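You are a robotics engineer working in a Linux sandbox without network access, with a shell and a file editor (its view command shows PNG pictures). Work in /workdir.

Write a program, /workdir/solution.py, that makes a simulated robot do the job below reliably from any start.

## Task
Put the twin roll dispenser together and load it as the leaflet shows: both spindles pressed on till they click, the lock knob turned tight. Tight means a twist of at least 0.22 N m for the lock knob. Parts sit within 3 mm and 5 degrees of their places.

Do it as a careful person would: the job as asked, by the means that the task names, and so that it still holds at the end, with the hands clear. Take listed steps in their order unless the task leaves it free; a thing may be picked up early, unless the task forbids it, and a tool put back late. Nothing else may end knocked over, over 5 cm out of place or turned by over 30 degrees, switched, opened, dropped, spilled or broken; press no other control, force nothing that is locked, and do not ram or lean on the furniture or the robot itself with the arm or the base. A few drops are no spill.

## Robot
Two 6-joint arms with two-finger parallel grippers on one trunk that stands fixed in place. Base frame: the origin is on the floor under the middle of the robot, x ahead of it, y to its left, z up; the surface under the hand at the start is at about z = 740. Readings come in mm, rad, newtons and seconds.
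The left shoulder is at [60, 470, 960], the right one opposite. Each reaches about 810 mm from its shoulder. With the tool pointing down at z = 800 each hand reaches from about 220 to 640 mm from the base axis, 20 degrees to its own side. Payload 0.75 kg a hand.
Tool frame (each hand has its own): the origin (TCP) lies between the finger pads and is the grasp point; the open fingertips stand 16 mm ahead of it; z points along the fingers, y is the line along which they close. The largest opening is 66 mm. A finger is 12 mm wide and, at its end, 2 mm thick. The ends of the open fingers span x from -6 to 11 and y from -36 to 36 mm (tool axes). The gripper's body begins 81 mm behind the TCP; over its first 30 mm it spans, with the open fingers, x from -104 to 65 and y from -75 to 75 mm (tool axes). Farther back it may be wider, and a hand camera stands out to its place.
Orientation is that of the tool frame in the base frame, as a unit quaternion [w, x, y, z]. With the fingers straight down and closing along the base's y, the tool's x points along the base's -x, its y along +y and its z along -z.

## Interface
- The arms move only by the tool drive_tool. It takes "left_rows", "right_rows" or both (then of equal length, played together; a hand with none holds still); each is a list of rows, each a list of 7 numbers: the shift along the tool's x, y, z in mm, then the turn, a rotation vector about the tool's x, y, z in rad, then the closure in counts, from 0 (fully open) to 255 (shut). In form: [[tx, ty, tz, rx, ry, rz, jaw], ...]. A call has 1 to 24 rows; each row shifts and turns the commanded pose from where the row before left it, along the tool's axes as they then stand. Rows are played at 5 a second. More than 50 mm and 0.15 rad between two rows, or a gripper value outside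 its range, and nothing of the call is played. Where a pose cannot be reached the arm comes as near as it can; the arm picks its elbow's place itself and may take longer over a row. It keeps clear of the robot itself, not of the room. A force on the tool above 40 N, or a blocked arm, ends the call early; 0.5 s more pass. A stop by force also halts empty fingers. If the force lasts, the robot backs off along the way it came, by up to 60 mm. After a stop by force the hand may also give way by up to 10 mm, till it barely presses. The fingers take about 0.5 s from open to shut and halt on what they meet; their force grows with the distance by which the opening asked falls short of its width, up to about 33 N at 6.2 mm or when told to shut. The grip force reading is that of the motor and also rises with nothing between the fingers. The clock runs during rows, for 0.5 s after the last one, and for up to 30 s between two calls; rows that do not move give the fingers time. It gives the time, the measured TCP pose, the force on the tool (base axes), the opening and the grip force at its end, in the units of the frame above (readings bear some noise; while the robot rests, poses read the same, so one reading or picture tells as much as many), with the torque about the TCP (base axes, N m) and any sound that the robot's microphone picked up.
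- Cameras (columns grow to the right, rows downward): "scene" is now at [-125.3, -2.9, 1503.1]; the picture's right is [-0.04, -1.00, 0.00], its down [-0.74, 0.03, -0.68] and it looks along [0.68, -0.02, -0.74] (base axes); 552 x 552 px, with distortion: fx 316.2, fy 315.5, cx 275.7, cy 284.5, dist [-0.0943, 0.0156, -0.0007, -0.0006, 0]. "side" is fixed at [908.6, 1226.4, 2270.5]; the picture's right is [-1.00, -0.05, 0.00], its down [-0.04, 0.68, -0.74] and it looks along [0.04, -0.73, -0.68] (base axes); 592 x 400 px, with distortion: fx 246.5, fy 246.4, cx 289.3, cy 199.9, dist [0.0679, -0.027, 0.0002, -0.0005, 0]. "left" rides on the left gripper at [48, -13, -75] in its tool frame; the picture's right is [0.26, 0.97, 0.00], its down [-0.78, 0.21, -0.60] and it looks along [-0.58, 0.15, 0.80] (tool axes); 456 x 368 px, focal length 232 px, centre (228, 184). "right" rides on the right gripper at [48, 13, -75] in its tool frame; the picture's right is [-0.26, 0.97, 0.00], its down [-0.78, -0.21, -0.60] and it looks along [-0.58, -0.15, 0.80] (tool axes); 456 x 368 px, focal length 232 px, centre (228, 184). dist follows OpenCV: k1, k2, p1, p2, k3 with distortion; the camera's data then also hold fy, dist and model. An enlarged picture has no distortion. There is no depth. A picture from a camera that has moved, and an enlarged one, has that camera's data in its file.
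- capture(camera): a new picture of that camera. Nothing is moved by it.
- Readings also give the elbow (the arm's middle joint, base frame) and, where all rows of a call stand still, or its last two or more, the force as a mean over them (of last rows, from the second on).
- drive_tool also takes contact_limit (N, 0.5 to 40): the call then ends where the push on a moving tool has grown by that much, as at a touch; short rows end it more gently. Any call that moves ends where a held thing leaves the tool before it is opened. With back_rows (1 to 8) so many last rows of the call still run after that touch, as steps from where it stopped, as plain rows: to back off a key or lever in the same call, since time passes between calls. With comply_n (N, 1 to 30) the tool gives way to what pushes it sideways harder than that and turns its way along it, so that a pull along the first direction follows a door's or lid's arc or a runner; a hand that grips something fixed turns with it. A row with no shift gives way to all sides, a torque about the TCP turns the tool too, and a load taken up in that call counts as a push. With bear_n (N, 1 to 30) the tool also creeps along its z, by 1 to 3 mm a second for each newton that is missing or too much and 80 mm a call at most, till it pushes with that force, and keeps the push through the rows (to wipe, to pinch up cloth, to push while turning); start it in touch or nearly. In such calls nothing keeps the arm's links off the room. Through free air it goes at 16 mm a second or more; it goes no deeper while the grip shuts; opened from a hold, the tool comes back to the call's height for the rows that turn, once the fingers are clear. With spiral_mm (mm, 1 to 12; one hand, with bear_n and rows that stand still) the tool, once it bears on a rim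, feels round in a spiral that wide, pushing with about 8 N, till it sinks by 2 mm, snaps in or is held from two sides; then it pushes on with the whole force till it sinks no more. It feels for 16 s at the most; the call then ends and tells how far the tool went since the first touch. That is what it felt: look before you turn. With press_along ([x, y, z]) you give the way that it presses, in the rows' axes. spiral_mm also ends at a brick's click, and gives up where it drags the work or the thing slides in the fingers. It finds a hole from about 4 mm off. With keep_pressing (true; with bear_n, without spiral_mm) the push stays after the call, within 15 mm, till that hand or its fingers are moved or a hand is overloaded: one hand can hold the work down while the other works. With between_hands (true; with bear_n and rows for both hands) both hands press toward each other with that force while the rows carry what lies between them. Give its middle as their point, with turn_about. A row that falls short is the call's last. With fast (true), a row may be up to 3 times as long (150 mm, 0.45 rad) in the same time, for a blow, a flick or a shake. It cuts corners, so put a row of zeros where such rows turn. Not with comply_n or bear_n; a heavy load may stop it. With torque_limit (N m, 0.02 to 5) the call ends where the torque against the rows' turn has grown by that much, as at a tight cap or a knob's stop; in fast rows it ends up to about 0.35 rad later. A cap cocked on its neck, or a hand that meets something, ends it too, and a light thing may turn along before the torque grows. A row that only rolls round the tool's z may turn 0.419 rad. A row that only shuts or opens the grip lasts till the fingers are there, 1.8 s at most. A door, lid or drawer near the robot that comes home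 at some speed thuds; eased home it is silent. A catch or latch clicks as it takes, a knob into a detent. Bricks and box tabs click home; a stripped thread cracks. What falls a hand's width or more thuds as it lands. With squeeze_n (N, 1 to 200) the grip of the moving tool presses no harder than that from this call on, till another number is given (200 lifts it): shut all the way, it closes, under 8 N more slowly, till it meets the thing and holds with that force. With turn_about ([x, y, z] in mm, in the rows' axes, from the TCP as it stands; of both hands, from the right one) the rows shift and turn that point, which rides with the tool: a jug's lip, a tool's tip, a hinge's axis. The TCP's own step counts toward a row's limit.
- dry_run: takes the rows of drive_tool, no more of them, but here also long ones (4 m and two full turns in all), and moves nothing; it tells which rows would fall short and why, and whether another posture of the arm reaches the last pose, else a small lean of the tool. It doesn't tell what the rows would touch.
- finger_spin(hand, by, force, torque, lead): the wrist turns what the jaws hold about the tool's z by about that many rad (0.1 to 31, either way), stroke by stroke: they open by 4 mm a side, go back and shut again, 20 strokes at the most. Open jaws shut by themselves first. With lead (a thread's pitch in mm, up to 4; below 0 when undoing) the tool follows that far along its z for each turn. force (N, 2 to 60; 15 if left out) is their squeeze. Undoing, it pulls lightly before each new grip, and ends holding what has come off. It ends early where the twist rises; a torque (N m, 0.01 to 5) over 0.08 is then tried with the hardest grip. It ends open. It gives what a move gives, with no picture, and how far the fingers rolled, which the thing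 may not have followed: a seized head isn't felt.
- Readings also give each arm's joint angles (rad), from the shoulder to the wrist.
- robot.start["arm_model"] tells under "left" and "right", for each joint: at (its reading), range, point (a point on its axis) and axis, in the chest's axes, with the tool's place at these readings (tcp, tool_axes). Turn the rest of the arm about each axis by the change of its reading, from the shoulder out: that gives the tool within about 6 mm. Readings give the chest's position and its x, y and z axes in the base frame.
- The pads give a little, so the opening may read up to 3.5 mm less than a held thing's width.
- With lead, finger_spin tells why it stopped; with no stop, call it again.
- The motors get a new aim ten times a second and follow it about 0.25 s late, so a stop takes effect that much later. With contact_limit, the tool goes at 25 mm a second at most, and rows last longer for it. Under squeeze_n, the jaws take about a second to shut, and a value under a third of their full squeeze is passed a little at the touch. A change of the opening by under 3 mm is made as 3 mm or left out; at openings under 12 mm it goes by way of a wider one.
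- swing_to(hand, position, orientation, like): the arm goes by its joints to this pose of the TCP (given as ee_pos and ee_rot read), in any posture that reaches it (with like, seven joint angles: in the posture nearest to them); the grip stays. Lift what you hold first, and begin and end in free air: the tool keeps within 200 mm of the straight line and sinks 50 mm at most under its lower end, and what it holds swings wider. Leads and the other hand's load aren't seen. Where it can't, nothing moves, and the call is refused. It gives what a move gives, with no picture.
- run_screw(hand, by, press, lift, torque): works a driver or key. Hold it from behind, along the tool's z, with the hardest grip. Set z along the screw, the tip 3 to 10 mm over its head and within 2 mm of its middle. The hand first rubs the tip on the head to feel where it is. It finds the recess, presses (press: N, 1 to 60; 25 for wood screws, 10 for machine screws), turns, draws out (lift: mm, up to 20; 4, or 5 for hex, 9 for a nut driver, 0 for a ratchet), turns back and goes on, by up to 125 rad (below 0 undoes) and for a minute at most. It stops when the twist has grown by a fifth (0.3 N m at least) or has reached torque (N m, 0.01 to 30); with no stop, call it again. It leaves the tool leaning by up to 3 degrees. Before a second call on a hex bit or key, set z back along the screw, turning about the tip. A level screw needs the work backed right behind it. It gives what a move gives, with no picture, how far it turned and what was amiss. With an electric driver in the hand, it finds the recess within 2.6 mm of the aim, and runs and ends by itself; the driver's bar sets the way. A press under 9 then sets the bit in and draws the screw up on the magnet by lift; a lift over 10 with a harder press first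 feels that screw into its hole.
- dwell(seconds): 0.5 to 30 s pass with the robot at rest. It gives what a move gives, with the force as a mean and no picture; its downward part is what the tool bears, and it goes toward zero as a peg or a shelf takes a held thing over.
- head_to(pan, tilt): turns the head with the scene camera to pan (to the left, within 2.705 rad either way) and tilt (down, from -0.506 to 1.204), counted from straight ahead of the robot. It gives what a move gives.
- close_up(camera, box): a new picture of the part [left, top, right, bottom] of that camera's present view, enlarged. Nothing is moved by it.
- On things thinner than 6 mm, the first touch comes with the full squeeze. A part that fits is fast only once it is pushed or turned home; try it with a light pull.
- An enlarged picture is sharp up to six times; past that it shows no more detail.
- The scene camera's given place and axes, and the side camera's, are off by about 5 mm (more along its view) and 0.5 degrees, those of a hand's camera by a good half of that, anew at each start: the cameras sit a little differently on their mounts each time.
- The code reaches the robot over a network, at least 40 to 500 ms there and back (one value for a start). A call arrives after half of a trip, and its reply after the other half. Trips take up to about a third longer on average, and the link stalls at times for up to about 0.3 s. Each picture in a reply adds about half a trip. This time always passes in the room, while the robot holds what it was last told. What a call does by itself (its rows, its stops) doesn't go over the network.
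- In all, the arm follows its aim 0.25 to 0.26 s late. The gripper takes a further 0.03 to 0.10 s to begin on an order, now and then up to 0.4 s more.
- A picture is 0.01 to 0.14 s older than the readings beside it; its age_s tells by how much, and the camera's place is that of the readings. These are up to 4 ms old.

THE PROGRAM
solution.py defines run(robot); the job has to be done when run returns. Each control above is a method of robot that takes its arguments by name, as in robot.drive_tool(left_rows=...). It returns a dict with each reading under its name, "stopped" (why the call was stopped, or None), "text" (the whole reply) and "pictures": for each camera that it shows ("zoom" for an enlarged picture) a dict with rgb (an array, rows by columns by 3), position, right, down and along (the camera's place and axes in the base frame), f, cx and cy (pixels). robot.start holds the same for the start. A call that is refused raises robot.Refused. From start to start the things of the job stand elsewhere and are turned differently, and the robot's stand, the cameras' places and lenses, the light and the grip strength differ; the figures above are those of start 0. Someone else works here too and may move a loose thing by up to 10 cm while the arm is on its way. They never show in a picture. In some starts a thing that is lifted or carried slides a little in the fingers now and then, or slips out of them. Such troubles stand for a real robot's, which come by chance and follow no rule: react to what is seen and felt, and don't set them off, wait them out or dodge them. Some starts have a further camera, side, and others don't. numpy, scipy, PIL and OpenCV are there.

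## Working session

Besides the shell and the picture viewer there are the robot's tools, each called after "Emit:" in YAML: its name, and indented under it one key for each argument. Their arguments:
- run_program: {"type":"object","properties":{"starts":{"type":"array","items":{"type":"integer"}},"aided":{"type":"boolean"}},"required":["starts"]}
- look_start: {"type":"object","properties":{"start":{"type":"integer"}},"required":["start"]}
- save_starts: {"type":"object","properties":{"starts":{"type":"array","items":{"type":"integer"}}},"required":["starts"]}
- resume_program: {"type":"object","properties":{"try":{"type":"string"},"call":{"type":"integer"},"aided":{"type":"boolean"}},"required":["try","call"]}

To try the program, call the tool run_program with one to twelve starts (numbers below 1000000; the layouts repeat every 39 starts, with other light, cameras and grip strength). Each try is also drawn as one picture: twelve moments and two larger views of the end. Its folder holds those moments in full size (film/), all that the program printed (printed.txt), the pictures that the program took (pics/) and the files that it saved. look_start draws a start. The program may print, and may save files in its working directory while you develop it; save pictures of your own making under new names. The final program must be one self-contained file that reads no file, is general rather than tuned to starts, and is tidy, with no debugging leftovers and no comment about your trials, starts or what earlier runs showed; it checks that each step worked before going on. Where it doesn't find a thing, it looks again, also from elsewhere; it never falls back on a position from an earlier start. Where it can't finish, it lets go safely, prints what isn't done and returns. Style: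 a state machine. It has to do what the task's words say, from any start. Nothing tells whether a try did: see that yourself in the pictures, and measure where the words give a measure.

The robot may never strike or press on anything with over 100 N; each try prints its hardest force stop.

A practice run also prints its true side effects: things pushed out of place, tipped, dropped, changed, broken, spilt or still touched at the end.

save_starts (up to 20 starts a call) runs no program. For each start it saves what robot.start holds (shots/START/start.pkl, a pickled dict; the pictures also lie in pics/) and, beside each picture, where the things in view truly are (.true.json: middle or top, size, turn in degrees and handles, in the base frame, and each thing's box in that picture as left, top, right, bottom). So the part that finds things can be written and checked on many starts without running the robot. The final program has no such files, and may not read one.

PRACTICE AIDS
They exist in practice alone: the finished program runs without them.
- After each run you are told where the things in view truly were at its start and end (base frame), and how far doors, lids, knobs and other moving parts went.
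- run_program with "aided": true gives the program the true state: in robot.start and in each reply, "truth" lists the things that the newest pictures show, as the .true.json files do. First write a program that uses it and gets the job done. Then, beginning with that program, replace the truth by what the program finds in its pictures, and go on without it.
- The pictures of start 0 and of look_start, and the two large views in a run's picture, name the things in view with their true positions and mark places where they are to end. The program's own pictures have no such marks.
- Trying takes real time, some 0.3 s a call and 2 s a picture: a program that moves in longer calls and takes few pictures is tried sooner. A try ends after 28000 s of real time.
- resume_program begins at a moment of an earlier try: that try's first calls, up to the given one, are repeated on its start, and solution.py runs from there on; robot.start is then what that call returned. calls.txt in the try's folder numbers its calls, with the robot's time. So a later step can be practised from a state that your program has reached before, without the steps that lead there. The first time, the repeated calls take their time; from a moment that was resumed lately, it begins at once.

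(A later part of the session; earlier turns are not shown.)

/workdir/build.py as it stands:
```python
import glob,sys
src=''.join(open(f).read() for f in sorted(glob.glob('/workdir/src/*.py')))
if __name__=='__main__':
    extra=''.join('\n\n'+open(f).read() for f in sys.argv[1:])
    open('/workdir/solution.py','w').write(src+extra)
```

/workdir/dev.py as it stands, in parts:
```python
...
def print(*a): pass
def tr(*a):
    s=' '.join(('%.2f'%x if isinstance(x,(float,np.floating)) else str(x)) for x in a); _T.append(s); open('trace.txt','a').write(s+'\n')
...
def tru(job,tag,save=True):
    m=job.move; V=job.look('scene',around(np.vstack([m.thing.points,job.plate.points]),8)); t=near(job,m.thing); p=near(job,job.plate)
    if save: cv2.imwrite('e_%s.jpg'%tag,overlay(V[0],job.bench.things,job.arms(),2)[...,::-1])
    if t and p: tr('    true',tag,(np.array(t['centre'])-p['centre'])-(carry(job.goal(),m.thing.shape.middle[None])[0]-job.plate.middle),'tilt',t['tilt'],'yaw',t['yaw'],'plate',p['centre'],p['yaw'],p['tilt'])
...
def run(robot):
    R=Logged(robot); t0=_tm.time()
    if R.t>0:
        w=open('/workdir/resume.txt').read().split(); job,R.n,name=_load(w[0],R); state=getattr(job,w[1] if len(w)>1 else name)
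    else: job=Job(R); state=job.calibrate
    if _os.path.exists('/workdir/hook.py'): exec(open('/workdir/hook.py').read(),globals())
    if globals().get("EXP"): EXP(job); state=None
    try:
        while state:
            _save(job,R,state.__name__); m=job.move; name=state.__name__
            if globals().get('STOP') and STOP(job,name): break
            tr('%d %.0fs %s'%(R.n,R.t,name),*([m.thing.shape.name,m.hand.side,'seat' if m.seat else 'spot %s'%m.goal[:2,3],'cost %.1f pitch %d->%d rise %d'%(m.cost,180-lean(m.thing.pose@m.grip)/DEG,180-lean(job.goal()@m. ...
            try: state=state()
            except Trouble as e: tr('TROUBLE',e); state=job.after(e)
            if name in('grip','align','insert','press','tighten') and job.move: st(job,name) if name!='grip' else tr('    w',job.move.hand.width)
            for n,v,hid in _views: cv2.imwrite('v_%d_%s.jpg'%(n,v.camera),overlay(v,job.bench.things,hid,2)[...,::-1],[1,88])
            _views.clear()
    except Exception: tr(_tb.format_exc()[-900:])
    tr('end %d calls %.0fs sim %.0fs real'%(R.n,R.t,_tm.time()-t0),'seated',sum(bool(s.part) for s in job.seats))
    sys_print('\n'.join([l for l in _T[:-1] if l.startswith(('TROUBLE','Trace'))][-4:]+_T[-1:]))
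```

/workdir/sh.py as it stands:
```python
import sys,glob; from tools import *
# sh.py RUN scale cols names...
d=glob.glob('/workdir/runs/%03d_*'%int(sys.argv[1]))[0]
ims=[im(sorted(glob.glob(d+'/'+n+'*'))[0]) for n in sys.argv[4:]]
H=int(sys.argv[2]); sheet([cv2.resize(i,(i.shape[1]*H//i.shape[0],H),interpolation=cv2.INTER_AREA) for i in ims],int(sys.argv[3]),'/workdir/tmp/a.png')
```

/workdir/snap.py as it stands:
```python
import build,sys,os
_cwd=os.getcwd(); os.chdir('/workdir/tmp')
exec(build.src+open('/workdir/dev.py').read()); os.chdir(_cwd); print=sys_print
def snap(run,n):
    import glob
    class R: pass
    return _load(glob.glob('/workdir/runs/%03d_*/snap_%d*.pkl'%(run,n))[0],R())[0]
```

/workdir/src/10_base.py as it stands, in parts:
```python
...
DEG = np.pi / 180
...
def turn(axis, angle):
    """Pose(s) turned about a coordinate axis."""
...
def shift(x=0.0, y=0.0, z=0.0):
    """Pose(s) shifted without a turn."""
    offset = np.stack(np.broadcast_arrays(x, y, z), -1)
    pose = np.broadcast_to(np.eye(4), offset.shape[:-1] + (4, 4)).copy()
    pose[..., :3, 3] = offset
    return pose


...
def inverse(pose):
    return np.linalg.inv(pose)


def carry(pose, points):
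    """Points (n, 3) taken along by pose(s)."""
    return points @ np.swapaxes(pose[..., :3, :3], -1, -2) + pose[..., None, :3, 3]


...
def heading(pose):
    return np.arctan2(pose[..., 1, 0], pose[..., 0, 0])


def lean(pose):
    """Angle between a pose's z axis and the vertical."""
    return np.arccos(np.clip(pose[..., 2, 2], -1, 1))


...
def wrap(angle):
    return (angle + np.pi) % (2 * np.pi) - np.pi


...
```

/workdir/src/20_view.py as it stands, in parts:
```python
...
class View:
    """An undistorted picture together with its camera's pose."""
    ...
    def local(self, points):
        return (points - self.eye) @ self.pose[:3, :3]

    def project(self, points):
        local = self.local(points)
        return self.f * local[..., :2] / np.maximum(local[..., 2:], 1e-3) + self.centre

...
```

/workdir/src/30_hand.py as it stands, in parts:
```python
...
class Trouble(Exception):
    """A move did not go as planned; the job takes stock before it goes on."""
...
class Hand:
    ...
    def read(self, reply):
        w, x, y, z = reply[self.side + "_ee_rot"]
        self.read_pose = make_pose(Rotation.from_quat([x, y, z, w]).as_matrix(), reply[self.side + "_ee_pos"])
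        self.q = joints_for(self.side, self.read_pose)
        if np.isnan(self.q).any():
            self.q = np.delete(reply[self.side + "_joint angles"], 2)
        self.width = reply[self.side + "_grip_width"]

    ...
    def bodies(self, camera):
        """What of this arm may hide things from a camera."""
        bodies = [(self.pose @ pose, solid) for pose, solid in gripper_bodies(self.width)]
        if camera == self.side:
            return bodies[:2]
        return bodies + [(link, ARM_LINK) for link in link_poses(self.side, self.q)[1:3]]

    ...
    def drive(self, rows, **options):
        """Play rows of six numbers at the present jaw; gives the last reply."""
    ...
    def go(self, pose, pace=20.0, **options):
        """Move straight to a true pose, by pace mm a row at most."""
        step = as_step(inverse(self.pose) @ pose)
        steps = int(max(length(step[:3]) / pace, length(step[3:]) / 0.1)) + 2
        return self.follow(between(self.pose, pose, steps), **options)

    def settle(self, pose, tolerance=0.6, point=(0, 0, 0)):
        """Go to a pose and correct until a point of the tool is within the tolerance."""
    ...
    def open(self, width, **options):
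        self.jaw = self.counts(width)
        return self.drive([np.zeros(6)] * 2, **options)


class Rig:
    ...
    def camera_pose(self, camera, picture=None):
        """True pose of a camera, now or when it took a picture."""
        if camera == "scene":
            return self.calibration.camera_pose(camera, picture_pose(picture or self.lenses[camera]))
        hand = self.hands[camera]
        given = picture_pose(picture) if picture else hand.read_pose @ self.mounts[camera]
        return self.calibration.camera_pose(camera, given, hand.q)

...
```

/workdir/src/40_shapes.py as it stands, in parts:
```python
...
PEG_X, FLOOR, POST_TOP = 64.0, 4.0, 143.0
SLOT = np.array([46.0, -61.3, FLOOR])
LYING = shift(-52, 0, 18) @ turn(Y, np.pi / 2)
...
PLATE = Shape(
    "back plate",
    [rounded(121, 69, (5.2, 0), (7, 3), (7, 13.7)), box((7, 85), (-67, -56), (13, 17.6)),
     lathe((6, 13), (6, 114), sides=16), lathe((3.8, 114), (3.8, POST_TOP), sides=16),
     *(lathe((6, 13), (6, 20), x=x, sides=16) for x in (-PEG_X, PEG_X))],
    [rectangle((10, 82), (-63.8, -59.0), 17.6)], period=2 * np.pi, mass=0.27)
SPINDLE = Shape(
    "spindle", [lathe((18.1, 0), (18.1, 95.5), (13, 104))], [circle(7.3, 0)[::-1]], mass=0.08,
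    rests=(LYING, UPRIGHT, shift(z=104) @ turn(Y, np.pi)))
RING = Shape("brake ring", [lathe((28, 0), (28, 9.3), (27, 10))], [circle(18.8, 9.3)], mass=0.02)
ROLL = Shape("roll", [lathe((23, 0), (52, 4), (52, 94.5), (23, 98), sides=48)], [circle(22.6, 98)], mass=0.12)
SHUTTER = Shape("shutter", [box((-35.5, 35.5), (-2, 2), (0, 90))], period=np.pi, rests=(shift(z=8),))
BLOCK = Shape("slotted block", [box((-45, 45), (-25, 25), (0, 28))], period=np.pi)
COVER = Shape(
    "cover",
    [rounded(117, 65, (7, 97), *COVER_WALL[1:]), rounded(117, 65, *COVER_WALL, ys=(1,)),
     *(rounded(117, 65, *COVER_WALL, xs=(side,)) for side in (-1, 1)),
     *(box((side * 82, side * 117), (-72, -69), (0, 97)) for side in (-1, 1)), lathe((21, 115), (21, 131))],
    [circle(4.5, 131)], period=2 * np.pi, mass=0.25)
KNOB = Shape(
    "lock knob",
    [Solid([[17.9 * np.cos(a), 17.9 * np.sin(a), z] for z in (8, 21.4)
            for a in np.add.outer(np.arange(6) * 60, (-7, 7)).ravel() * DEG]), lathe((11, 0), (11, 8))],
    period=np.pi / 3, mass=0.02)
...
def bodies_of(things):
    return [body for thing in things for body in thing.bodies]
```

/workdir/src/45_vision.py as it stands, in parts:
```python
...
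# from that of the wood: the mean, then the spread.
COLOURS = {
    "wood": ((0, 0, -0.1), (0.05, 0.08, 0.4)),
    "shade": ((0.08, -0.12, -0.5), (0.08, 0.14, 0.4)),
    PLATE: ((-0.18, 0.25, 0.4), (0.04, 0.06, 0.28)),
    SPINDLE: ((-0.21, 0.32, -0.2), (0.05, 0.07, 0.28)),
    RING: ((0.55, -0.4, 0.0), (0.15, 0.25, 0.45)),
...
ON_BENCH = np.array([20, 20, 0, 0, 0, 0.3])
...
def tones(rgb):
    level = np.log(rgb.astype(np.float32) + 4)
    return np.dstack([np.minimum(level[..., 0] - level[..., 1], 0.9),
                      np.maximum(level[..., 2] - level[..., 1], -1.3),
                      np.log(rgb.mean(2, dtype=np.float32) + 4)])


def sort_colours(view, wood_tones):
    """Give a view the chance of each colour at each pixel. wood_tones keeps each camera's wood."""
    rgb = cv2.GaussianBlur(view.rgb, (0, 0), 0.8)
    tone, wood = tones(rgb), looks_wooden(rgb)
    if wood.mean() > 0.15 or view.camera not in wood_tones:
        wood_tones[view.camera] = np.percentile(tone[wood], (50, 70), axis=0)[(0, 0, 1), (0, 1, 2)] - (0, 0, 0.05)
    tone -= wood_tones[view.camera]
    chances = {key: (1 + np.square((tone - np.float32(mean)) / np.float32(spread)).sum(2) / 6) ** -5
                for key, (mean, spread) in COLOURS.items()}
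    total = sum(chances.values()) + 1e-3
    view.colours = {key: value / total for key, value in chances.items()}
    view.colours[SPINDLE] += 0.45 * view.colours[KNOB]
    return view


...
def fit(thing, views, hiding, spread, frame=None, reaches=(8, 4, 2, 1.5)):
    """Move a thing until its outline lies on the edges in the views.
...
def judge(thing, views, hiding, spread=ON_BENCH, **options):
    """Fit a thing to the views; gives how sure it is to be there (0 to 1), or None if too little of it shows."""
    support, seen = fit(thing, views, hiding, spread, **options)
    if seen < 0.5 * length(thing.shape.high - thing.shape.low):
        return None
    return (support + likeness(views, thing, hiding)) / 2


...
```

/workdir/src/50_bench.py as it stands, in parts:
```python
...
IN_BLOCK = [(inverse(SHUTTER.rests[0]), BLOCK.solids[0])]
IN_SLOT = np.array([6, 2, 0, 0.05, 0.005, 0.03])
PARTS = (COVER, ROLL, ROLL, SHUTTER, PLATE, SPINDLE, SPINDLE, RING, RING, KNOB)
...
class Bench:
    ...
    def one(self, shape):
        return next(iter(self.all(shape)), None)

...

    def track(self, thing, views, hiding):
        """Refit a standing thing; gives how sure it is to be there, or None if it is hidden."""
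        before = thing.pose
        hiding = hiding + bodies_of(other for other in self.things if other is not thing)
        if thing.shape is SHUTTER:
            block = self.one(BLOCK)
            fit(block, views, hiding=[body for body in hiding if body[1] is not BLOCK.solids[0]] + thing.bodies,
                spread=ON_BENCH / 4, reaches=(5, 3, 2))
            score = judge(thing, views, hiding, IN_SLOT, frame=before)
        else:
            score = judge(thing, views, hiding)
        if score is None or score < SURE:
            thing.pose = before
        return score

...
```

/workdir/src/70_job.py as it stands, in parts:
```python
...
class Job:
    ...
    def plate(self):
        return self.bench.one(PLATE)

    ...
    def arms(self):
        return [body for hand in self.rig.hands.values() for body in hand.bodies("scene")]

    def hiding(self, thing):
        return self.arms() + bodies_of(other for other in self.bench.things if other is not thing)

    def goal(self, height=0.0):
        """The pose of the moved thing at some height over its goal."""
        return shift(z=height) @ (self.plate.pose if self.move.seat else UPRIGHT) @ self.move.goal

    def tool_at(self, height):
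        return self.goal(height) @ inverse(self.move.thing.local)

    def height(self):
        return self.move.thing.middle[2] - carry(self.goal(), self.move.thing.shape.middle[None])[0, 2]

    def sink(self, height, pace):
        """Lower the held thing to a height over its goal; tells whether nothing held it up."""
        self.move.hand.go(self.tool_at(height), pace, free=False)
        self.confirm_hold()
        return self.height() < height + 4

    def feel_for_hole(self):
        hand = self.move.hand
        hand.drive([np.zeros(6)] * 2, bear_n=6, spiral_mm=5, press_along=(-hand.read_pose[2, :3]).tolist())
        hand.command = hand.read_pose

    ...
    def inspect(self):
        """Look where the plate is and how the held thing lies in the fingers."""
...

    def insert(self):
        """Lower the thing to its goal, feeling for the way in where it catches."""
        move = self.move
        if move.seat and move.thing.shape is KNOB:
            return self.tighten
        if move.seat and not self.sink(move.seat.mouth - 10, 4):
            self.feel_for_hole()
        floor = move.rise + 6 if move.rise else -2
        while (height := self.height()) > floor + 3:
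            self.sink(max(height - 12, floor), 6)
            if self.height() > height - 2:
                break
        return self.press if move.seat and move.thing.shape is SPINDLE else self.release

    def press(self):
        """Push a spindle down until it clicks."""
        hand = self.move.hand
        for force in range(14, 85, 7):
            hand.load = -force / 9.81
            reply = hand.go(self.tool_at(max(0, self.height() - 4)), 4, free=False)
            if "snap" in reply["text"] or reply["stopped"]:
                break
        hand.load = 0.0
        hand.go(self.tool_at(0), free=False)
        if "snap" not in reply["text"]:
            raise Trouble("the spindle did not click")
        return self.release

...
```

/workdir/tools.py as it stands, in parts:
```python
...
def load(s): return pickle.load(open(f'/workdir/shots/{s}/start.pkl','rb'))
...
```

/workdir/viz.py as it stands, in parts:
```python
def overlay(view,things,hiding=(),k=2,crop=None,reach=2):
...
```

```bash
cd /workdir && ls runs/027_start12/v_3* && python3 sh.py 27 420 3 v_336 v_343 v_344 && sed -n '/^33[5-9] /p;/^34[0-4] /p' runs/027_start12/calls.log | cut -c1-150
```

```text
runs/027_start12/v_302_right.jpg
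runs/027_start12/v_309_right.jpg
runs/027_start12/v_310_scene.jpg
runs/027_start12/v_325_right.jpg
runs/027_start12/v_336_right.jpg
runs/027_start12/v_343_right.jpg
runs/027_start12/v_344_scene.jpg
335 562.7 drive_tool right {} p[368.0, -279.2, 888.2] F[-2.1, -1.9, 0.6] w12.2 g0.0  
337 564.5 drive_tool right {} p[367.7, -271.0, 879.8] F[-4.4, -4.2, 0.3] w12.2 g0.0  
338 566.3 drive_tool right {} p[368.6, -268.0, 860.6] F[1.8, 0.7, 2.2] w12.2 g0.0  
339 568.1 drive_tool right {} p[369.0, -269.3, 842.8] F[-0.1, -0.7, 1.9] w12.2 g0.1  
340 569.6 drive_tool right {} p[369.0, -269.3, 838.7] F[1.6, 1.6, 2.8] w12.2 g0.0  
341 570.8 drive_tool right {'squeeze_n': 200.0} p[369.0, -269.8, 838.3] F[0.7, 0.4, 1.7] w2.9 g24.2  
342 574.9 drive_tool right {} p[300.8, -101.9, 967.4] F[-2.6, -7.9, -1.4] w2.9 g24.4  
```

View /workdir/tmp/a.png

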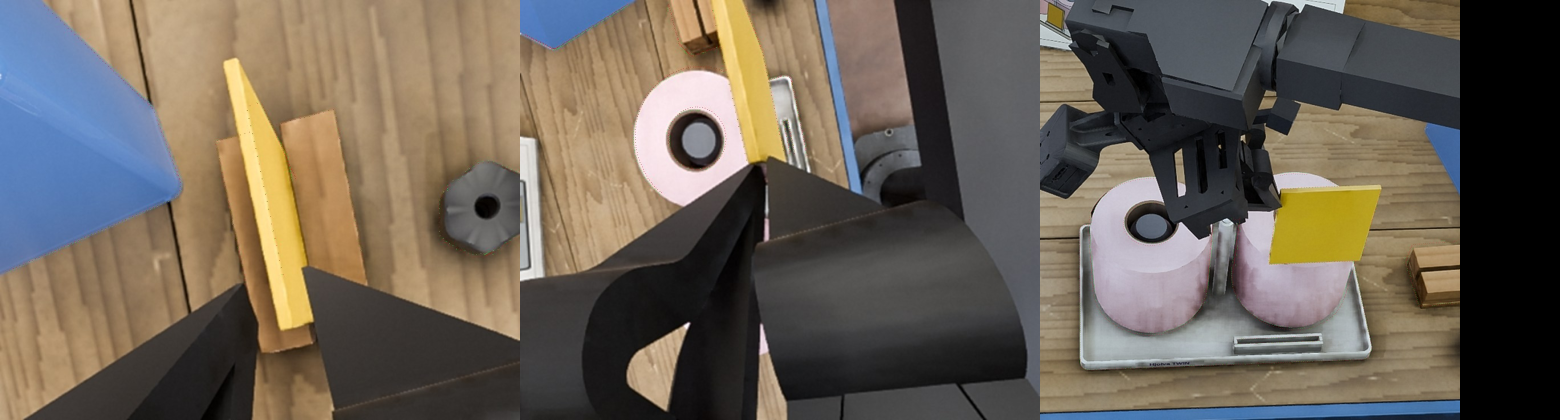

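```bash
cd /workdir && cat > e.py <<'E'
from snap import *
import json,glob
def pic(run,k):
    f=sorted(glob.glob('/workdir/runs/%03d_*/pics/*.png'%run))[k]; d=json.load(open(f[:-4]+'.json')); d['rgb']=cv2.imread(f)[...,::-1].copy(); return d
J=snap(27,336); h=J.move.hand; th=J.move.thing
F=sorted(glob.glob('/workdir/runs/027_*/pics/*.png')); print([f[-12:] for f in F[-5:]])
p=pic(27,-3); v=sort_colours(View('right',p,J.rig.camera_pose('right',p)),J.wood_tones)
print(th.middle,J.bench.one(BLOCK).middle,J.plate.middle)
A=overlay(v,[th],h.bodies('right'),2,crop=30)
th.pose=snap(27,333).move.thing.pose if snap(27,333).move.thing.shape is SHUTTER else th.pose; print(th.middle)
B=overlay(v,[th,J.bench.one(BLOCK)],h.bodies('right'),2,crop=30)
H=max(len(A),len(B)); cv2.imwrite('tmp/a.png',np.hstack([np.pad(x,((0,H-len(x)),(0,0),(0,0))) for x in (A,B)])[...,::-1])
E
python3 e.py
```

```text
['384_zoom.png', '385_zoom.png', '388_zoom.png', '395_zoom.png', '396_zoom.png']
[ 362.83 -305.9   793.03] [ 366.64 -318.15  754.  ] [359.52 -90.42 811.5 ]
[ 362.55 -315.1   792.97]
```

View /workdir/tmp/a.png

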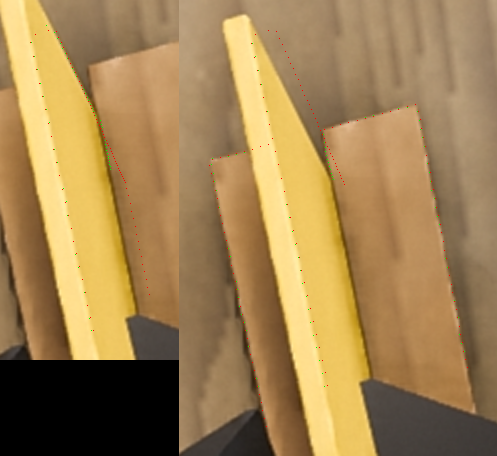

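```bash
cd /workdir && cat >> e.py <<'E'
print(v.rgb.shape,J.wood_tones)
T=tones(cv2.GaussianBlur(v.rgb,(0,0),.8))-J.wood_tones['right']
for name,l in (('top',[0,0,90]),('side',[0,2,60]),('side2',[0,-2,60])):
    u=v.project(carry(shift(4,0,0)@th.pose,np.array([l],float)))[0].astype(int); print(name,u,v.rgb[u[1],u[0]],T[u[1],u[0]],v.colours[SHUTTER][u[1],u[0]])
cv2.imwrite('tmp/a.png',np.hstack([v.rgb[...,::-1],np.uint8(np.dstack([v.colours[k] for k in (PLATE,SHUTTER,BLOCK)])*255)]))
E
python3 e.py
```

```text
['384_zoom.png', '385_zoom.png', '388_zoom.png', '395_zoom.png', '396_zoom.png']
[ 362.83 -305.9   793.03] [ 366.64 -318.15  754.  ] [359.52 -90.42 811.5 ]
[ 362.55 -315.1   792.97]
(368, 456, 3) {'scene': array([ 0.1 , -0.2 ,  4.93]), 'left': array([ 0.17, -0.23,  4.87]), 'right': array([ 0.18, -0.28,  4.94])}
top [229 182] [255 224 146] [-0.05 -0.15  0.41] 0.046636753
side [251 198] [239 201  98] [-0.01 -0.42  0.27] 0.65651166
side2 [241 200] [238 197  96] [ 0.   -0.41  0.26] 0.615459
```

View /workdir/tmp/a.png

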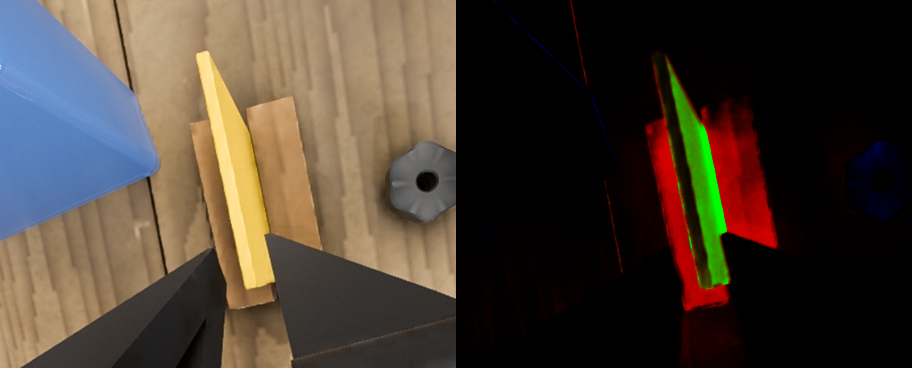

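```bash
cd /workdir && python3 - <<'E'
p='src/45_vision.py'; s=open(p).read()
a=s.index("COLOURS = {"); b=s.index("SURE = ")
s=s[:a]+'''COLOURS = (
    ("wood", (0, 0, -0.1), (0.05, 0.08, 0.4)),
    ("shade", (0.08, -0.12, -0.5), (0.08, 0.14, 0.4)),
    (PLATE, (-0.18, 0.25, 0.4), (0.04, 0.06, 0.28)),
    (SPINDLE, (-0.21, 0.32, -0.2), (0.05, 0.07, 0.28)),
    (RING, (0.55, -0.4, 0.0), (0.15, 0.25, 0.45)),
    (ROLL, (-0.04, 0.29, 0.3), (0.06, 0.06, 0.35)),
    (SHUTTER, (0.03, -0.85, 0.0), (0.1, 0.2, 0.45)),
    (SHUTTER, (-0.04, -0.35, 0.35), (0.06, 0.15, 0.2)),
    (BLOCK, (0.15, -0.25, -0.2), (0.07, 0.12, 0.35)),
    (COVER, (-0.55, 0.6, 0.0), (0.18, 0.15, 0.4)),
    (KNOB, (-0.14, 0.27, -1.1), (0.08, 0.1, 0.35)),
)
'''+s[b:]
s=s.replace('''    chances = {key: (1 + np.square((tone - np.float32(mean)) / np.float32(spread)).sum(2) / 6) ** -5
                for key, (mean, spread) in COLOURS.items()}
''','''    chances = {}
    for key, mean, spread in COLOURS:
        distance = np.square((tone - np.float32(mean)) / np.float32(spread)).sum(2)
        chances[key] = chances.get(key, 0) + (1 + distance / 6) ** -5
''')
open(p,'w').write(s)
p='src/50_bench.py'; s=open(p).read()
s=s.replace("IN_SLOT = np.array([6, 2, 0, 0.05, 0.005, 0.03])","IN_SLOT = np.array([6, 0.7, 0, 0.02, 0.003, 0.01])")
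s=s.replace('''            score = judge(thing, views, hiding, IN_SLOT, frame=before)''','''            middle = block.pose @ SHUTTER.rests[0]
            thing.pose = middle @ shift((inverse(middle) @ before)[0, 3])
            score = judge(thing, views, self.hiding(thing, arms), IN_SLOT, frame=thing.pose)''')
s=s.replace('''    def track(self, thing, views, hiding):''','''    def hiding(self, thing, arms):
        return arms + bodies_of(other for other in self.things if other is not thing)

    def track(self, thing, views, arms):''')
s=s.replace('''        hiding = hiding + bodies_of(other for other in self.things if other is not thing)
''','')
s=s.replace('''            fit(block, views, hiding=[body for body in hiding if body[1] is not BLOCK.solids[0]] + thing.bodies,
                spread=ON_BENCH / 4, reaches=(5, 3, 2))''','''            fit(block, views, self.hiding(block, arms), ON_BENCH / 4, reaches=(5, 3, 2))''')
s=s.replace("            score = judge(thing, views, hiding)\n","            score = judge(thing, views, self.hiding(thing, arms))\n")
open(p,'w').write(s)
p='src/70_job.py'; s=open(p).read()
s=s.replace("        return self.arms() + bodies_of(other for other in self.bench.things if other is not thing)","        return self.bench.hiding(thing, self.arms())")
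open(p,'w').write(s)
E
python3 - <<'E'
import json,glob,collections
C=collections.Counter()
for s in range(39):
    f=sorted(glob.glob('/workdir/shots/%d/pics/*scene*.true.json'%s))[0]
    d=json.load(open(f)); d=d if isinstance(d,list) else d.get('things',d)
    a=[t for t in d if t['name']=='shutter'];b=[t for t in d if t['name']=='slotted block']
    if a and b: C[(a[0]['tilt'],tuple(int(x-y) for x,y in zip(a[0]['centre'],b[0]['centre'])))]+=1
print(C)
E
./rs 27 315 survey
```

```text
Counter({(0, (0, 0, 39)): 39})
/workdir/runs/027_start12/snap_315_survey.pkl survey
```

Emit:
resume_program:
  try: "027_start12"
  call: 315
  aided: true

```text
start 12: the program ran to its end; ended at 570 s after 30 calls; force stops 0; side effects: dp shutter is still touched; picture: runs/028_start12/film.png
truly, at the start (base frame, mm): back plate middle [494.0, -78.0, 811.0], turned -89.0 degrees; dispenser cover middle [511.0, -462.0, 805.0], turned -79.0 degrees; shutter middle [364.0, -320.0, 793.0], turned -88.0 degrees; brake ring middle [288.0, 151.0, 745.0], turned -76.0 degrees; pink toilet roll middle [447.0, 161.0, 789.0], turned 165.0 degrees; brake ring middle [338.0, -5.0, 745.0], turned 23.0 degrees; pink toilet roll middle [401.0, 340.0, 789.0], turned 94.0 degrees; lock knob middle [287.0, -318.0, 751.0], turned -95.0 degrees; roll spindle middle [332.0, -136.0, 758.0], turned 168.0 degrees; roll spindle middle [582.0, 329.0, 758.0], turned -162.0 degrees; slotted block middle [364.0, -320.0, 754.0], turned -88.0 degrees
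truly, at the end (base frame, mm): back plate middle [357.0, -93.0, 811.0], turned -90.0 degrees; dispenser cover middle [511.0, -462.0, 805.0], turned -79.0 degrees; shutter middle [298.0, -139.0, 810.0], turned -90.0 degrees; pink toilet roll middle [359.0, -30.0, 803.0], turned 123.0 degrees; pink toilet roll middle [360.0, -155.0, 803.0], turned 19.0 degrees; lock knob middle [287.0, -318.0, 751.0], turned -95.0 degrees; roll spindle middle [358.0, -156.0, 796.0], turned -106.0 degrees; roll spindle middle [357.0, -30.0, 796.0], turned -179.0 degrees; slotted block middle [363.0, -320.0, 754.0], turned -87.0 degrees
end 345 calls 570s sim 45s real seated 6
```

```bash
cd /workdir && cat runs/028_start12/trace.txt | cut -c1-200; python3 sh.py 28 520 2 $(cd runs/028_start12; ls v_* | tail -2)
```

```text
315 521s survey
   fit shutter ['s'] 0.88 [ 0.01 -3.49  0.  ] [ 0.01 -0.1   0.08]
322 531s check
322 531s choose
322 531s approach shutter right seat cost 0.4 pitch 30->30 rise 0
   fit shutter ['r'] 0.92 [ 0.08 -0.17 -0.  ] [ 0.   -0.04  0.08]
325 541s grip
    w 2.90
330 550s transport
331 554s align
   fit back plate ['r', 's'] 0.82 [-0.06  0.07  0.  ] [0.   0.   0.12]
   fit shutter ['r', 's'] 0.95 [-0.34 -0.19  0.55] [-0.29 -0.18 -0.04]
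   fit back plate ['r', 's'] 0.67 [ 1.12 -0.42  0.  ] [ 0.   0.  -0.7]
   fit shutter ['r', 's'] 0.96 [-0.17  0.57  0.21] [0.09 0.03 0.09]
    align rel [-0.1 -0.8 21.2] [-0.1 -0.1 -0.3] F [4.41, 8.88, -2.26] w 2.90
end 345 calls 570s sim 45s real seated 6
```

View /workdir/tmp/a.png

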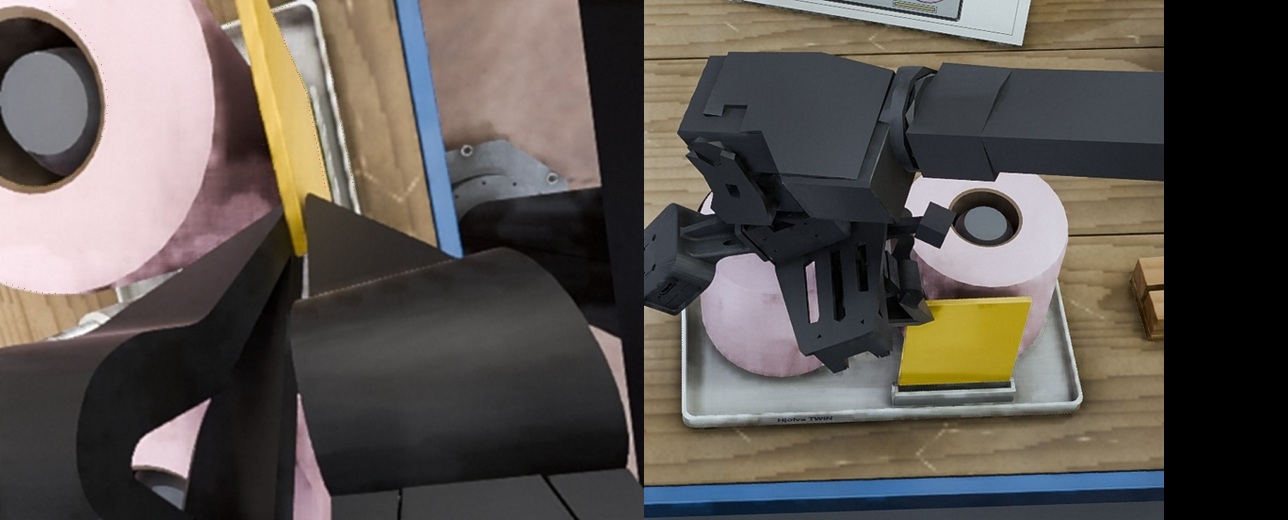

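```bash
cd /workdir && cat > hook.py <<'E'
def EXP(job):
    m=job.move; h=m.hand; th=m.thing; G=m.goal.copy()
    def rel(): 
        r=inverse(job.plate.pose)@th.pose; return r[:3,3], wrap(heading(r)*2)/2/DEG
    for dx,dy in [(0,0),(0,-1),(0,-2),(0,-3),(0,1),(0,2),(0,-4),(2,-1),(-2,-1),(4,-1),(-4,-1)]:
        m.goal=shift(dx,dy)@G
        h.settle(job.tool_at(19),.7,th.local[:3,3]); job.sink(13,2); a=rel(); job.sink(7,2); b=rel()
        tr('P',dx,dy,*a,'|',*b,job.rig.robot.last['right_mean force'])
        h.go(job.tool_at(21),5,free=False)
    m.goal=G; job.inspect(); tru(job,'z')
E
./rs 28 345 insert
```

```text
/workdir/runs/028_start12/snap_345_insert.pkl insert
```

Emit:
resume_program:
  try: "028_start12"
  call: 345
  aided: true

```text
start 12: the program ran to its end; ended at 674 s after 64 calls; force stops 0; side effects: dp shutter is still touched; picture: runs/029_start12/film.png
truly, at the start (base frame, mm): back plate middle [494.0, -78.0, 811.0], turned -89.0 degrees; dispenser cover middle [511.0, -462.0, 805.0], turned -79.0 degrees; shutter middle [364.0, -320.0, 793.0], turned -88.0 degrees; brake ring middle [288.0, 151.0, 745.0], turned -76.0 degrees; pink toilet roll middle [447.0, 161.0, 789.0], turned 165.0 degrees; brake ring middle [338.0, -5.0, 745.0], turned 23.0 degrees; pink toilet roll middle [401.0, 340.0, 789.0], turned 94.0 degrees; lock knob middle [287.0, -318.0, 751.0], turned -95.0 degrees; roll spindle middle [332.0, -136.0, 758.0], turned 168.0 degrees; roll spindle middle [582.0, 329.0, 758.0], turned -162.0 degrees; slotted block middle [364.0, -320.0, 754.0], turned -88.0 degrees
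truly, at the end (base frame, mm): back plate middle [356.0, -96.0, 811.0], turned -89.0 degrees; dispenser cover middle [511.0, -462.0, 805.0], turned -79.0 degrees; shutter middle [296.0, -136.0, 813.0], turned -91.0 degrees; pink toilet roll middle [357.0, -33.0, 803.0], turned 123.0 degrees; pink toilet roll middle [359.0, -158.0, 803.0], turned 19.0 degrees; lock knob middle [287.0, -318.0, 751.0], turned -95.0 degrees; roll spindle middle [357.0, -159.0, 796.0], turned -106.0 degrees; roll spindle middle [355.0, -33.0, 796.0], turned -179.0 degrees; slotted block middle [363.0, -320.0, 754.0], turned -87.0 degrees
end 409 calls 673s sim 102s real seated 6
```

```bash
cd /workdir && grep -v sink runs/029_start12/trace.txt | cut -c1-200
```

```text
P 0 0 [ 45.18 -61.29  17.98] 0.14 | [ 46.4  -61.58  11.99] 0.15 [0.61, 1.47, 1.77]
P 0 -1 [ 46.5  -62.66  16.94] 0.24 | [ 46.03 -62.55  11.38] 0.03 [0.81, 0.26, 1.89]
P 0 -2 [ 44.67 -63.45  17.91] 0.17 | [ 44.51 -62.57  17.74] 0.22 [0.49, 1.77, 15.21]
P 0 -3 [ 46.09 -65.17  18.22] 0.12 | [ 45.87 -64.63  18.01] 0.08 [0.54, 2.27, 14.71]
P 0 1 [ 46.53 -61.36  16.82] -0.03 | [ 46.43 -62.31  11.46] 0.19 [-0.14, 0.31, 1.84]
P 0 2 [ 45.91 -59.47  18.16] -0.07 | [ 46.05 -58.29  17.88] -0.02 [0.86, 3.59, 14.61]
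P 0 -4 [ 44.32 -64.54  18.04] -0.27 | [ 46.2  -62.72  11.64] -0.33 [0.05, -0.41, 6.87]
P 2 -1 [ 49.16 -61.74  17.75] -0.23 | [ 48.17 -62.73  11.59] -0.03 [-0.18, 1.47, 2.36]
P -2 -1 [ 44.39 -62.93  18.22] -0.20 | [ 44.37 -62.39  18.11] -0.24 [-0.01, 0.86, 13.0]
P 4 -1 [ 52.35 -61.85  17.5 ] -0.21 | [ 50.74 -62.37  14.74] 0.46 [-1.42, -0.62, 6.87]
P -4 -1 [ 39.64 -61.2   21.35] -0.25 | [ 40.41 -61.19  17.92] -0.52 [-1.94, -1.59, 12.26]
   fit back plate ['r', 's'] 0.73 [-1.55 -3.3   0.  ] [0.   0.   0.22]
   fit shutter ['r', 's'] 0.94 [-0.07 -1.56  2.02] [-2.88 -0.02  0.16]
    true z [ 1.3  6.  24.5] tilt 2 yaw -91.00 plate [356.0, -96.0, 811.0] -89.00 0
end 409 calls 673s sim 102s real seated 6
```

```bash
cd /workdir && cat > hook.py <<'E'
def EXP(job):
    m=job.move; h=m.hand; th=m.thing; G=shift(.5,-.9)@m.goal
    def rel(): 
        r=inverse(job.plate.pose)@th.pose; return r[:3,3], wrap(heading(r)*2)/2/DEG
    for dx,dy in [(2,2),(-2,1),(0,-2.5),(2.5,0),(-2,-2)]:
        m.goal=shift(dx,dy)@G
        h.settle(job.tool_at(19),.9,th.local[:3,3]); job.sink(13,2); a=rel(); t=job.rig.robot.t
        h.drive([np.zeros(6)] * 2, bear_n=4, spiral_mm=4, press_along=(-h.read_pose[2, :3]).tolist()); h.command=h.read_pose
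        tr('P',dx,dy,*a,'|',*rel(),job.rig.robot.t-t)
        h.go(shift(z=21-job.height())@h.pose,5,free=False); job.inspect()
E
./rs 28 345 insert
```

```text
/workdir/runs/028_start12/snap_345_insert.pkl insert
```

Emit:
resume_program:
  try: "028_start12"
  call: 345

```text
start 12: the program ran to its end; ended at 645 s after 35 calls; force stops 0; side effects: dp shutter is still touched; picture: runs/030_start12/film.png
truly, at the start (base frame, mm): back plate middle [494.0, -78.0, 811.0], turned -89.0 degrees; dispenser cover middle [511.0, -462.0, 805.0], turned -79.0 degrees; shutter middle [364.0, -320.0, 793.0], turned -88.0 degrees; brake ring middle [288.0, 151.0, 745.0], turned -76.0 degrees; pink toilet roll middle [447.0, 161.0, 789.0], turned 165.0 degrees; brake ring middle [338.0, -5.0, 745.0], turned 23.0 degrees; pink toilet roll middle [401.0, 340.0, 789.0], turned 94.0 degrees; lock knob middle [287.0, -318.0, 751.0], turned -95.0 degrees; roll spindle middle [332.0, -136.0, 758.0], turned 168.0 degrees; roll spindle middle [582.0, 329.0, 758.0], turned -162.0 degrees; slotted block middle [364.0, -320.0, 754.0], turned -88.0 degrees
truly, at the end (base frame, mm): back plate middle [364.0, -96.0, 811.0], turned -90.0 degrees; dispenser cover middle [511.0, -462.0, 805.0], turned -79.0 degrees; shutter middle [302.0, -142.0, 808.0], turned -90.0 degrees; pink toilet roll middle [365.0, -33.0, 803.0], turned 123.0 degrees; pink toilet roll middle [365.0, -158.0, 803.0], turned 18.0 degrees; lock knob middle [287.0, -318.0, 751.0], turned -95.0 degrees; roll spindle middle [364.0, -159.0, 796.0], turned -107.0 degrees; roll spindle middle [363.0, -33.0, 796.0], turned -180.0 degrees; slotted block middle [363.0, -320.0, 754.0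], turned -87.0 degrees
end 380 calls 645s sim 115s real seated 6
```

```bash
cd /workdir && grep -v sink runs/030_start12/trace.txt | cut -c1-250
```

```text
   ! 348 stopped in row 2 (right hand): it sank and bears again, or is held from two sides; the commanded pose is now the measured one the right tool went since the first touch: [-3.1, 0.3, -5.1] | stopped in row 2 (right hand): it sank and bears aga
P 2 2 [ 49.44 -59.85  18.12] -0.16 | [ 49.99 -62.68  13.41] 0.76 8.30
   fit back plate ['r', 's'] 0.79 [-1.13  0.09  0.  ] [0.   0.   0.68]
   fit shutter ['r', 's'] 0.94 [ 0.08 -2.08  2.63] [-4.16 -0.23  0.15]
   ! 356 stopped in row 2 (right hand): it sank and bears again, or is held from two sides; the commanded pose is now the measured one the right tool went since the first touch: [1.1, 4.3, -12.1] | stopped in row 2 (right hand): it sank and bears aga
P -2 1 [ 44.23 -61.14  18.35] -0.18 | [ 39.37 -58.81   4.3 ] -0.58 3.40
   fit back plate ['r', 's'] 0.76 [2.   4.19 0.  ] [ 0.    0.   -0.77]
   fit shutter ['r', 's'] 0.95 [-0.34 -0.47  0.9 ] [-0.85  0.27  0.01]
   ! 363 stopped in row 2 (right hand): it sank and bears again, or is held from two sides; the commanded pose is now the measured one the right tool went since the first touch: [9.7, -5.6, -14.0] | stopped in row 2 (right hand): it sank and bears ag
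P 0 -2.50 [ 46.65 -65.    19.15] 0.13 | [ 51.55 -55.51   4.88] 0.65 12.20
   fit back plate ['r', 's'] 0.75 [ 4.82 -6.07  0.  ] [0.   0.   0.33]
   fit shutter ['r', 's'] 0.92 [ 0.09 -0.06 -0.69] [-0.15  0.26  0.14]
   ! 369 stopped in row 2 (right hand): it sank and bears again, or is held from two sides; the commanded pose is now the measured one the right tool went since the first touch: [0.3, -4.4, -6.5] | stopped in row 2 (right hand): it sank and bears aga
P 2.50 0 [ 49.8  -61.97  18.11] -0.09 | [ 54.07 -61.52  11.51] 0.36 10.60
   fit back plate ['r', 's'] 0.72 [ 0.99 -0.68  0.  ] [ 0.    0.   -0.73]
   fit shutter ['r', 's'] 0.93 [-0.07 -3.56  4.36] [-7.   -0.31 -0.16]
   ! 377 stopped in row 2 (right hand): it sank and bears again, or is held from two sides; the commanded pose is now the measured one the right tool went since the first touch: [0.8, -0.2, -12.6] | stopped in row 2 (right hand): it sank and bears ag
P -2 -2 [ 46.89 -63.8   17.79] 0.13 | [ 46.8  -63.19   5.05] 0.14 3.40
   fit back plate ['r', 's'] 0.61 [ 1.1  -0.15  0.  ] [0.   0.   0.84]
   fit shutter ['r', 's'] 0.94 [ 0.28  0.15 -0.12] [-0.29 -0.39  0.1 ]
end 380 calls 645s sim 115s real seated 6
```

```bash
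cd /workdir && python3 - <<'E'
p='src/70_job.py'; s=open(p).read()
s=s.replace('''    def press(self):''','''    def slot_in(self):
        """Dip the shutter's corner under the fingers into the slot, slide it to the slot's end and set it upright."""
        move, hand, mouth = self.move, self.move.hand, self.move.seat.mouth
        end = np.sign(inverse(move.thing.local)[0, 3])
        corner = shift(end * SHUTTER.high[0])

        def lead(inset, across, height, tilt):
            pose = self.goal(height) @ corner @ shift(-end * inset, across) @ turn(Y, end * tilt * DEG) @ inverse(corner)
            hand.go(pose @ inverse(move.thing.local), 2, free=False)
            return (inverse(self.goal() @ corner) @ move.thing.pose @ corner)[:3, 3]

        lead(3.5, 0, mouth + 3, 6)
        for across in (0, 0, 1.5, -1.5, 2.5, -2.5, 3.5, -3.5):
            _, across, height = lead(3.5, across, mouth - 3.5, 6)
            if height < mouth - 2:
                break
        else:
            raise Trouble("the shutter does not find its slot")
        along = lead(-1.5, across, mouth - 4, 6)[0]
        lead(-end * along - 0.5, across, mouth - 6, 0)
        move.goal = move.goal @ shift(along - end * 0.5, across)
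        return self.insert

    def press(self):''')
open(p,'w').write(s)
s=open('src/40_shapes.py').read()
s=s.replace("SLOT = np.array([46.0, -61.3, FLOOR])","SLOT = np.array([46.0, -61.5, FLOOR])")
open('src/40_shapes.py','w').write(s)
E
cat > hook.py <<'E'
def EXP(job):
    m=job.move; h=m.hand; th=m.thing; G=shift(.5,-.7)@m.goal
    go=h.go
    def g(*a,**k):
        r=go(*a,**k); e=np.sign(inverse(th.local)[0,3]); p=inverse(job.plate.pose)@th.pose
        if k.get('free') is False: tr('      c',(p@shift(35.5*e))[:3,3].round(1),'tilt %.1f'%(lean(p)/DEG),r['right_mean force'])
        return r
    h.go=g
    for dx,dy in [(2,2),(-2,1),(0,-2.5),(2,0),(-2,-2)]:
        m.goal=shift(dx,dy)@G; tr('P',dx,dy)
        h.settle(job.tool_at(21),.9,th.local[:3,3])
        try: job.slot_in(); job.sink(3,4);job.sink(-1,4)
        except Trouble as e: tr(e)
        go(shift(z=21-job.height())@h.pose,5,free=False); job.inspect()
E
./rs 28 345 insert
```

```text
/workdir/runs/028_start12/snap_345_insert.pkl insert
```

Emit:
resume_program:
  try: "028_start12"
  call: 345

```text
start 12: the program ran to its end; ended at 661 s after 59 calls; force stops 0; side effects: dp shutter is still touched; picture: runs/031_start12/film.png
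truly, at the start (base frame, mm): back plate middle [494.0, -78.0, 811.0], turned -89.0 degrees; dispenser cover middle [511.0, -462.0, 805.0], turned -79.0 degrees; shutter middle [364.0, -320.0, 793.0], turned -88.0 degrees; brake ring middle [288.0, 151.0, 745.0], turned -76.0 degrees; pink toilet roll middle [447.0, 161.0, 789.0], turned 165.0 degrees; brake ring middle [338.0, -5.0, 745.0], turned 23.0 degrees; pink toilet roll middle [401.0, 340.0, 789.0], turned 94.0 degrees; lock knob middle [287.0, -318.0, 751.0], turned -95.0 degrees; roll spindle middle [332.0, -136.0, 758.0], turned 168.0 degrees; roll spindle middle [582.0, 329.0, 758.0], turned -162.0 degrees; slotted block middle [364.0, -320.0, 754.0], turned -88.0 degrees
truly, at the end (base frame, mm): back plate middle [357.0, -94.0, 811.0], turned -90.0 degrees; dispenser cover middle [511.0, -462.0, 805.0], turned -79.0 degrees; shutter middle [296.0, -140.0, 810.0], turned -90.0 degrees; pink toilet roll middle [359.0, -30.0, 803.0], turned 123.0 degrees; pink toilet roll middle [359.0, -157.0, 803.0], turned 19.0 degrees; lock knob middle [287.0, -318.0, 751.0], turned -95.0 degrees; roll spindle middle [357.0, -157.0, 796.0], turned -106.0 degrees; roll spindle middle [356.0, -31.0, 796.0], turned -179.0 degrees; slotted block middle [363.0, -320.0, 754.0], turned -87.0 degrees
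end 404 calls 661s sim 135s real seated 6
```

```bash
cd /workdir && grep -v sink runs/031_start12/trace.txt | cut -c1-250
```

```text
P 2 2
      c [ 16.5 -60.5  19.4] tilt 6.3 [-3.93, -8.41, 0.58]
      c [ 15.2 -61.3  13.2] tilt 6.2 [-0.25, 1.12, 2.52]
      c [ 13.3 -61.6  13.1] tilt 6.5 [-4.58, -9.74, 1.98]
      c [ 10.4 -61.9  16.2] tilt 0.4 [3.35, 9.01, 2.97]
      c [  8.9 -63.   12. ] tilt 0.6 [0.57, 3.65, 7.67]
      c [  8.9 -63.3   8.4] tilt 0.4 [0.09, 3.01, 8.43]
   fit back plate ['r', 's'] 0.69 [-0.13 -0.26  0.  ] [0.   0.   0.02]
   fit shutter ['r', 's'] 0.96 [-0.02 -4.67  5.93] [-9.45 -0.28  0.24]
P -2 1
      c [ 13.7 -60.9  19.6] tilt 6.2 [-3.45, -7.9, -0.03]
      c [ 12.9 -61.9  13.5] tilt 6.1 [0.78, 1.82, 1.86]
      c [ 10.1 -61.5  12.1] tilt 6.8 [-4.86, -9.59, 0.35]
      c [  9.9 -61.4  11.5] tilt 0.1 [4.12, 8.38, -2.13]
      c [  9.1 -61.3  10.1] tilt 0.3 [2.49, 6.08, -1.06]
      c [ 10.2 -61.7   5.1] tilt 0.3 [0.92, 3.25, 9.5]
   fit back plate ['r', 's'] 0.70 [0.25 0.6  0.  ] [ 0.    0.   -0.17]
   fit shutter ['r', 's'] 0.95 [ 0.55 -0.17 -0.85] [-0.15 -0.04  0.11]
P 0 -2.50
      c [ 15.  -62.6  21.5] tilt 6.0 [-3.46, -7.62, 0.29]
      c [ 14.1 -62.2  15.4] tilt 5.8 [0.62, 0.51, 1.83]
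      c [ 10.5 -61.2  13.6] tilt 6.1 [-3.95, -8.43, 0.27]
      c [ 10.4 -61.3  12.9] tilt 0.2 [3.99, 7.36, -2.24]
      c [ 10.2 -61.2   8. ] tilt 0.2 [0.2, 0.39, 2.62]
      c [ 10.5 -61.1   4.2] tilt 0.2 [1.38, 2.36, 3.32]
   fit back plate ['r', 's'] 0.70 [-0.12  0.25  0.  ] [0.   0.   0.01]
   fit shutter ['r', 's'] 0.95 [-0.29  0.17  0.33] [ 0.13  0.13 -0.04]
P 2 0
      c [ 17.8 -62.3  20.7] tilt 6.3 [-3.18, -6.54, 0.25]
      c [ 17.2 -61.9  15.3] tilt 6.2 [0.32, 0.72, 1.81]
      c [ 12.1 -61.5  14.1] tilt 6.5 [-3.9, -8.12, 0.28]
      c [ 11.3 -61.6  12.2] tilt 0.4 [3.91, 8.77, -2.34]
      c [ 11.1 -61.5   9.3] tilt 0.1 [3.18, 7.26, -1.75]
      c [ 11.1 -61.5   4.7] tilt 0.0 [0.13, 2.27, 4.77]
   fit back plate ['r', 's'] 0.69 [-0.13 -0.9   0.  ] [0.   0.   0.05]
   fit shutter ['r', 's'] 0.93 [-0.17 -0.06 -0.15] [-0.13  0.11  0.14]
P -2 -2
      c [ 13.4 -63.4  19.8] tilt 6.2 [-3.57, -7.43, 0.35]
      c [ 12.5 -62.5  14.5] tilt 6.0 [1.25, 1.1, 2.07]
      c [ 10.7 -61.9  13.1] tilt 6.5 [-4.01, -9.6, 1.03]
      c [ 10.6 -61.9  11.4] tilt 0.3 [4.86, 8.78, -2.29]
      c [ 10.4 -62.1   8.3] tilt 0.0 [3.62, 7.22, -1.67]
      c [ 11.9 -62.6   4.3] tilt 0.4 [-2.0, -4.19, 5.06]
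   fit back plate ['r', 's'] 0.69 [-0.74 -1.16  0.  ] [0.  0.  0.1]
   fit shutter ['r', 's'] 0.94 [0.02 0.35 0.23] [ 0.11 -0.2  -0.04]
end 404 calls 661s sim 135s real seated 6
```

```bash
cd /workdir && python3 - <<'E'
p='src/70_job.py'; s=open(p).read()
a=s.index("    def insert(self):"); b=s.index("    def slot_in(self):")
s=s[:a]+'''    def enter(self):
        """Start the thing onto its peg, spindle or post, feeling for the way in where it catches."""
        if not self.sink(self.move.seat.mouth - 8, 4):
            self.feel_for_hole()
        return self.lower

    def lower(self):
        """Lower the thing to where it is let go, for as long as it gives way to a gentle push."""
        move = self.move
        floor = move.rise + 6 if move.rise else -2
        while (height := self.height()) > floor + 3:
            self.sink(max(height - 10, floor), 5)
            if self.height() > height - 2:
                break
        return self.press if move.seat and move.thing.shape is SPINDLE else self.release

'''+s[b:]
s=s.replace('''                break
        return self.insert
''','''                break
        return {SHUTTER: self.slot_in, KNOB: self.tighten}.get(thing.shape, self.enter) if move.seat else self.lower
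''')
s=s.replace('''        along = lead(-1.5, across, mouth - 4, 6)[0]
        lead(-end * along - 0.5, across, mouth - 6, 0)
        move.goal = move.goal @ shift(along - end * 0.5, across)
        return self.insert''','''        along = lead(-4, across, mouth - 4, 6)[0]
        lead(-end * along - 1, across, mouth - 4, 0)
        move.goal = move.goal @ shift(along, across)
        return self.lower''')
s=s.replace("lead(3.5, 0, mouth + 3, 6)","lead(4, 0, mouth + 3, 6)").replace("lead(3.5, across, mouth - 3.5, 6)","lead(4, across, mouth - 3.5, 6)")
open(p,'w').write(s)
p='dev.py'; s=open(p).read()
s=s.replace("('grip','align','insert','press','tighten')","('grip','align','slot_in','press','tighten')")
open(p,'w').write(s)
E
cat > hook.py <<'E'
def STOP(job,name): return job.setbacks>1 or name=='enter' and job.move.thing.shape is COVER
E
./rs 28 345 slot_in
```

```text
/workdir/runs/028_start12/snap_345_insert.pkl slot_in
```

Emit:
resume_program:
  try: "028_start12"
  call: 345
  aided: true

```text
start 12: the program ran to its end; ended at 631 s after 34 calls; force stops 0; side effects: dp cover is still touched; picture: runs/032_start12/film.png
truly, at the start (base frame, mm): back plate middle [494.0, -78.0, 811.0], turned -89.0 degrees; dispenser cover middle [511.0, -462.0, 805.0], turned -79.0 degrees; shutter middle [364.0, -320.0, 793.0], turned -88.0 degrees; brake ring middle [288.0, 151.0, 745.0], turned -76.0 degrees; pink toilet roll middle [447.0, 161.0, 789.0], turned 165.0 degrees; brake ring middle [338.0, -5.0, 745.0], turned 23.0 degrees; pink toilet roll middle [401.0, 340.0, 789.0], turned 94.0 degrees; lock knob middle [287.0, -318.0, 751.0], turned -95.0 degrees; roll spindle middle [332.0, -136.0, 758.0], turned 168.0 degrees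; roll spindle middle [582.0, 329.0, 758.0], turned -162.0 degrees; slotted block middle [364.0, -320.0, 754.0], turned -88.0 degrees
truly, at the end (base frame, mm): back plate middle [359.0, -90.0, 811.0], turned -90.0 degrees; dispenser cover middle [362.0, -90.0, 956.0], turned -90.0 degrees; shutter middle [297.0, -136.0, 789.0], turned -90.0 degrees; pink toilet roll middle [362.0, -26.0, 803.0], turned 124.0 degrees; pink toilet roll middle [361.0, -153.0, 803.0], turned 18.0 degrees; lock knob middle [287.0, -318.0, 751.0], turned -95.0 degrees; roll spindle middle [359.0, -153.0, 796.0], turned -107.0 degrees; roll spindle middle [359.0, -27.0, 796.0], turned 180.0 degrees; slotted block middle [363.0, -320.0, 754.0], turned -87.0 degrees; dispenser leaflet middle [758.0, -55.0, 873.0], turned -105.0 degrees
end 379 calls 631s sim 79s real seated 7
```

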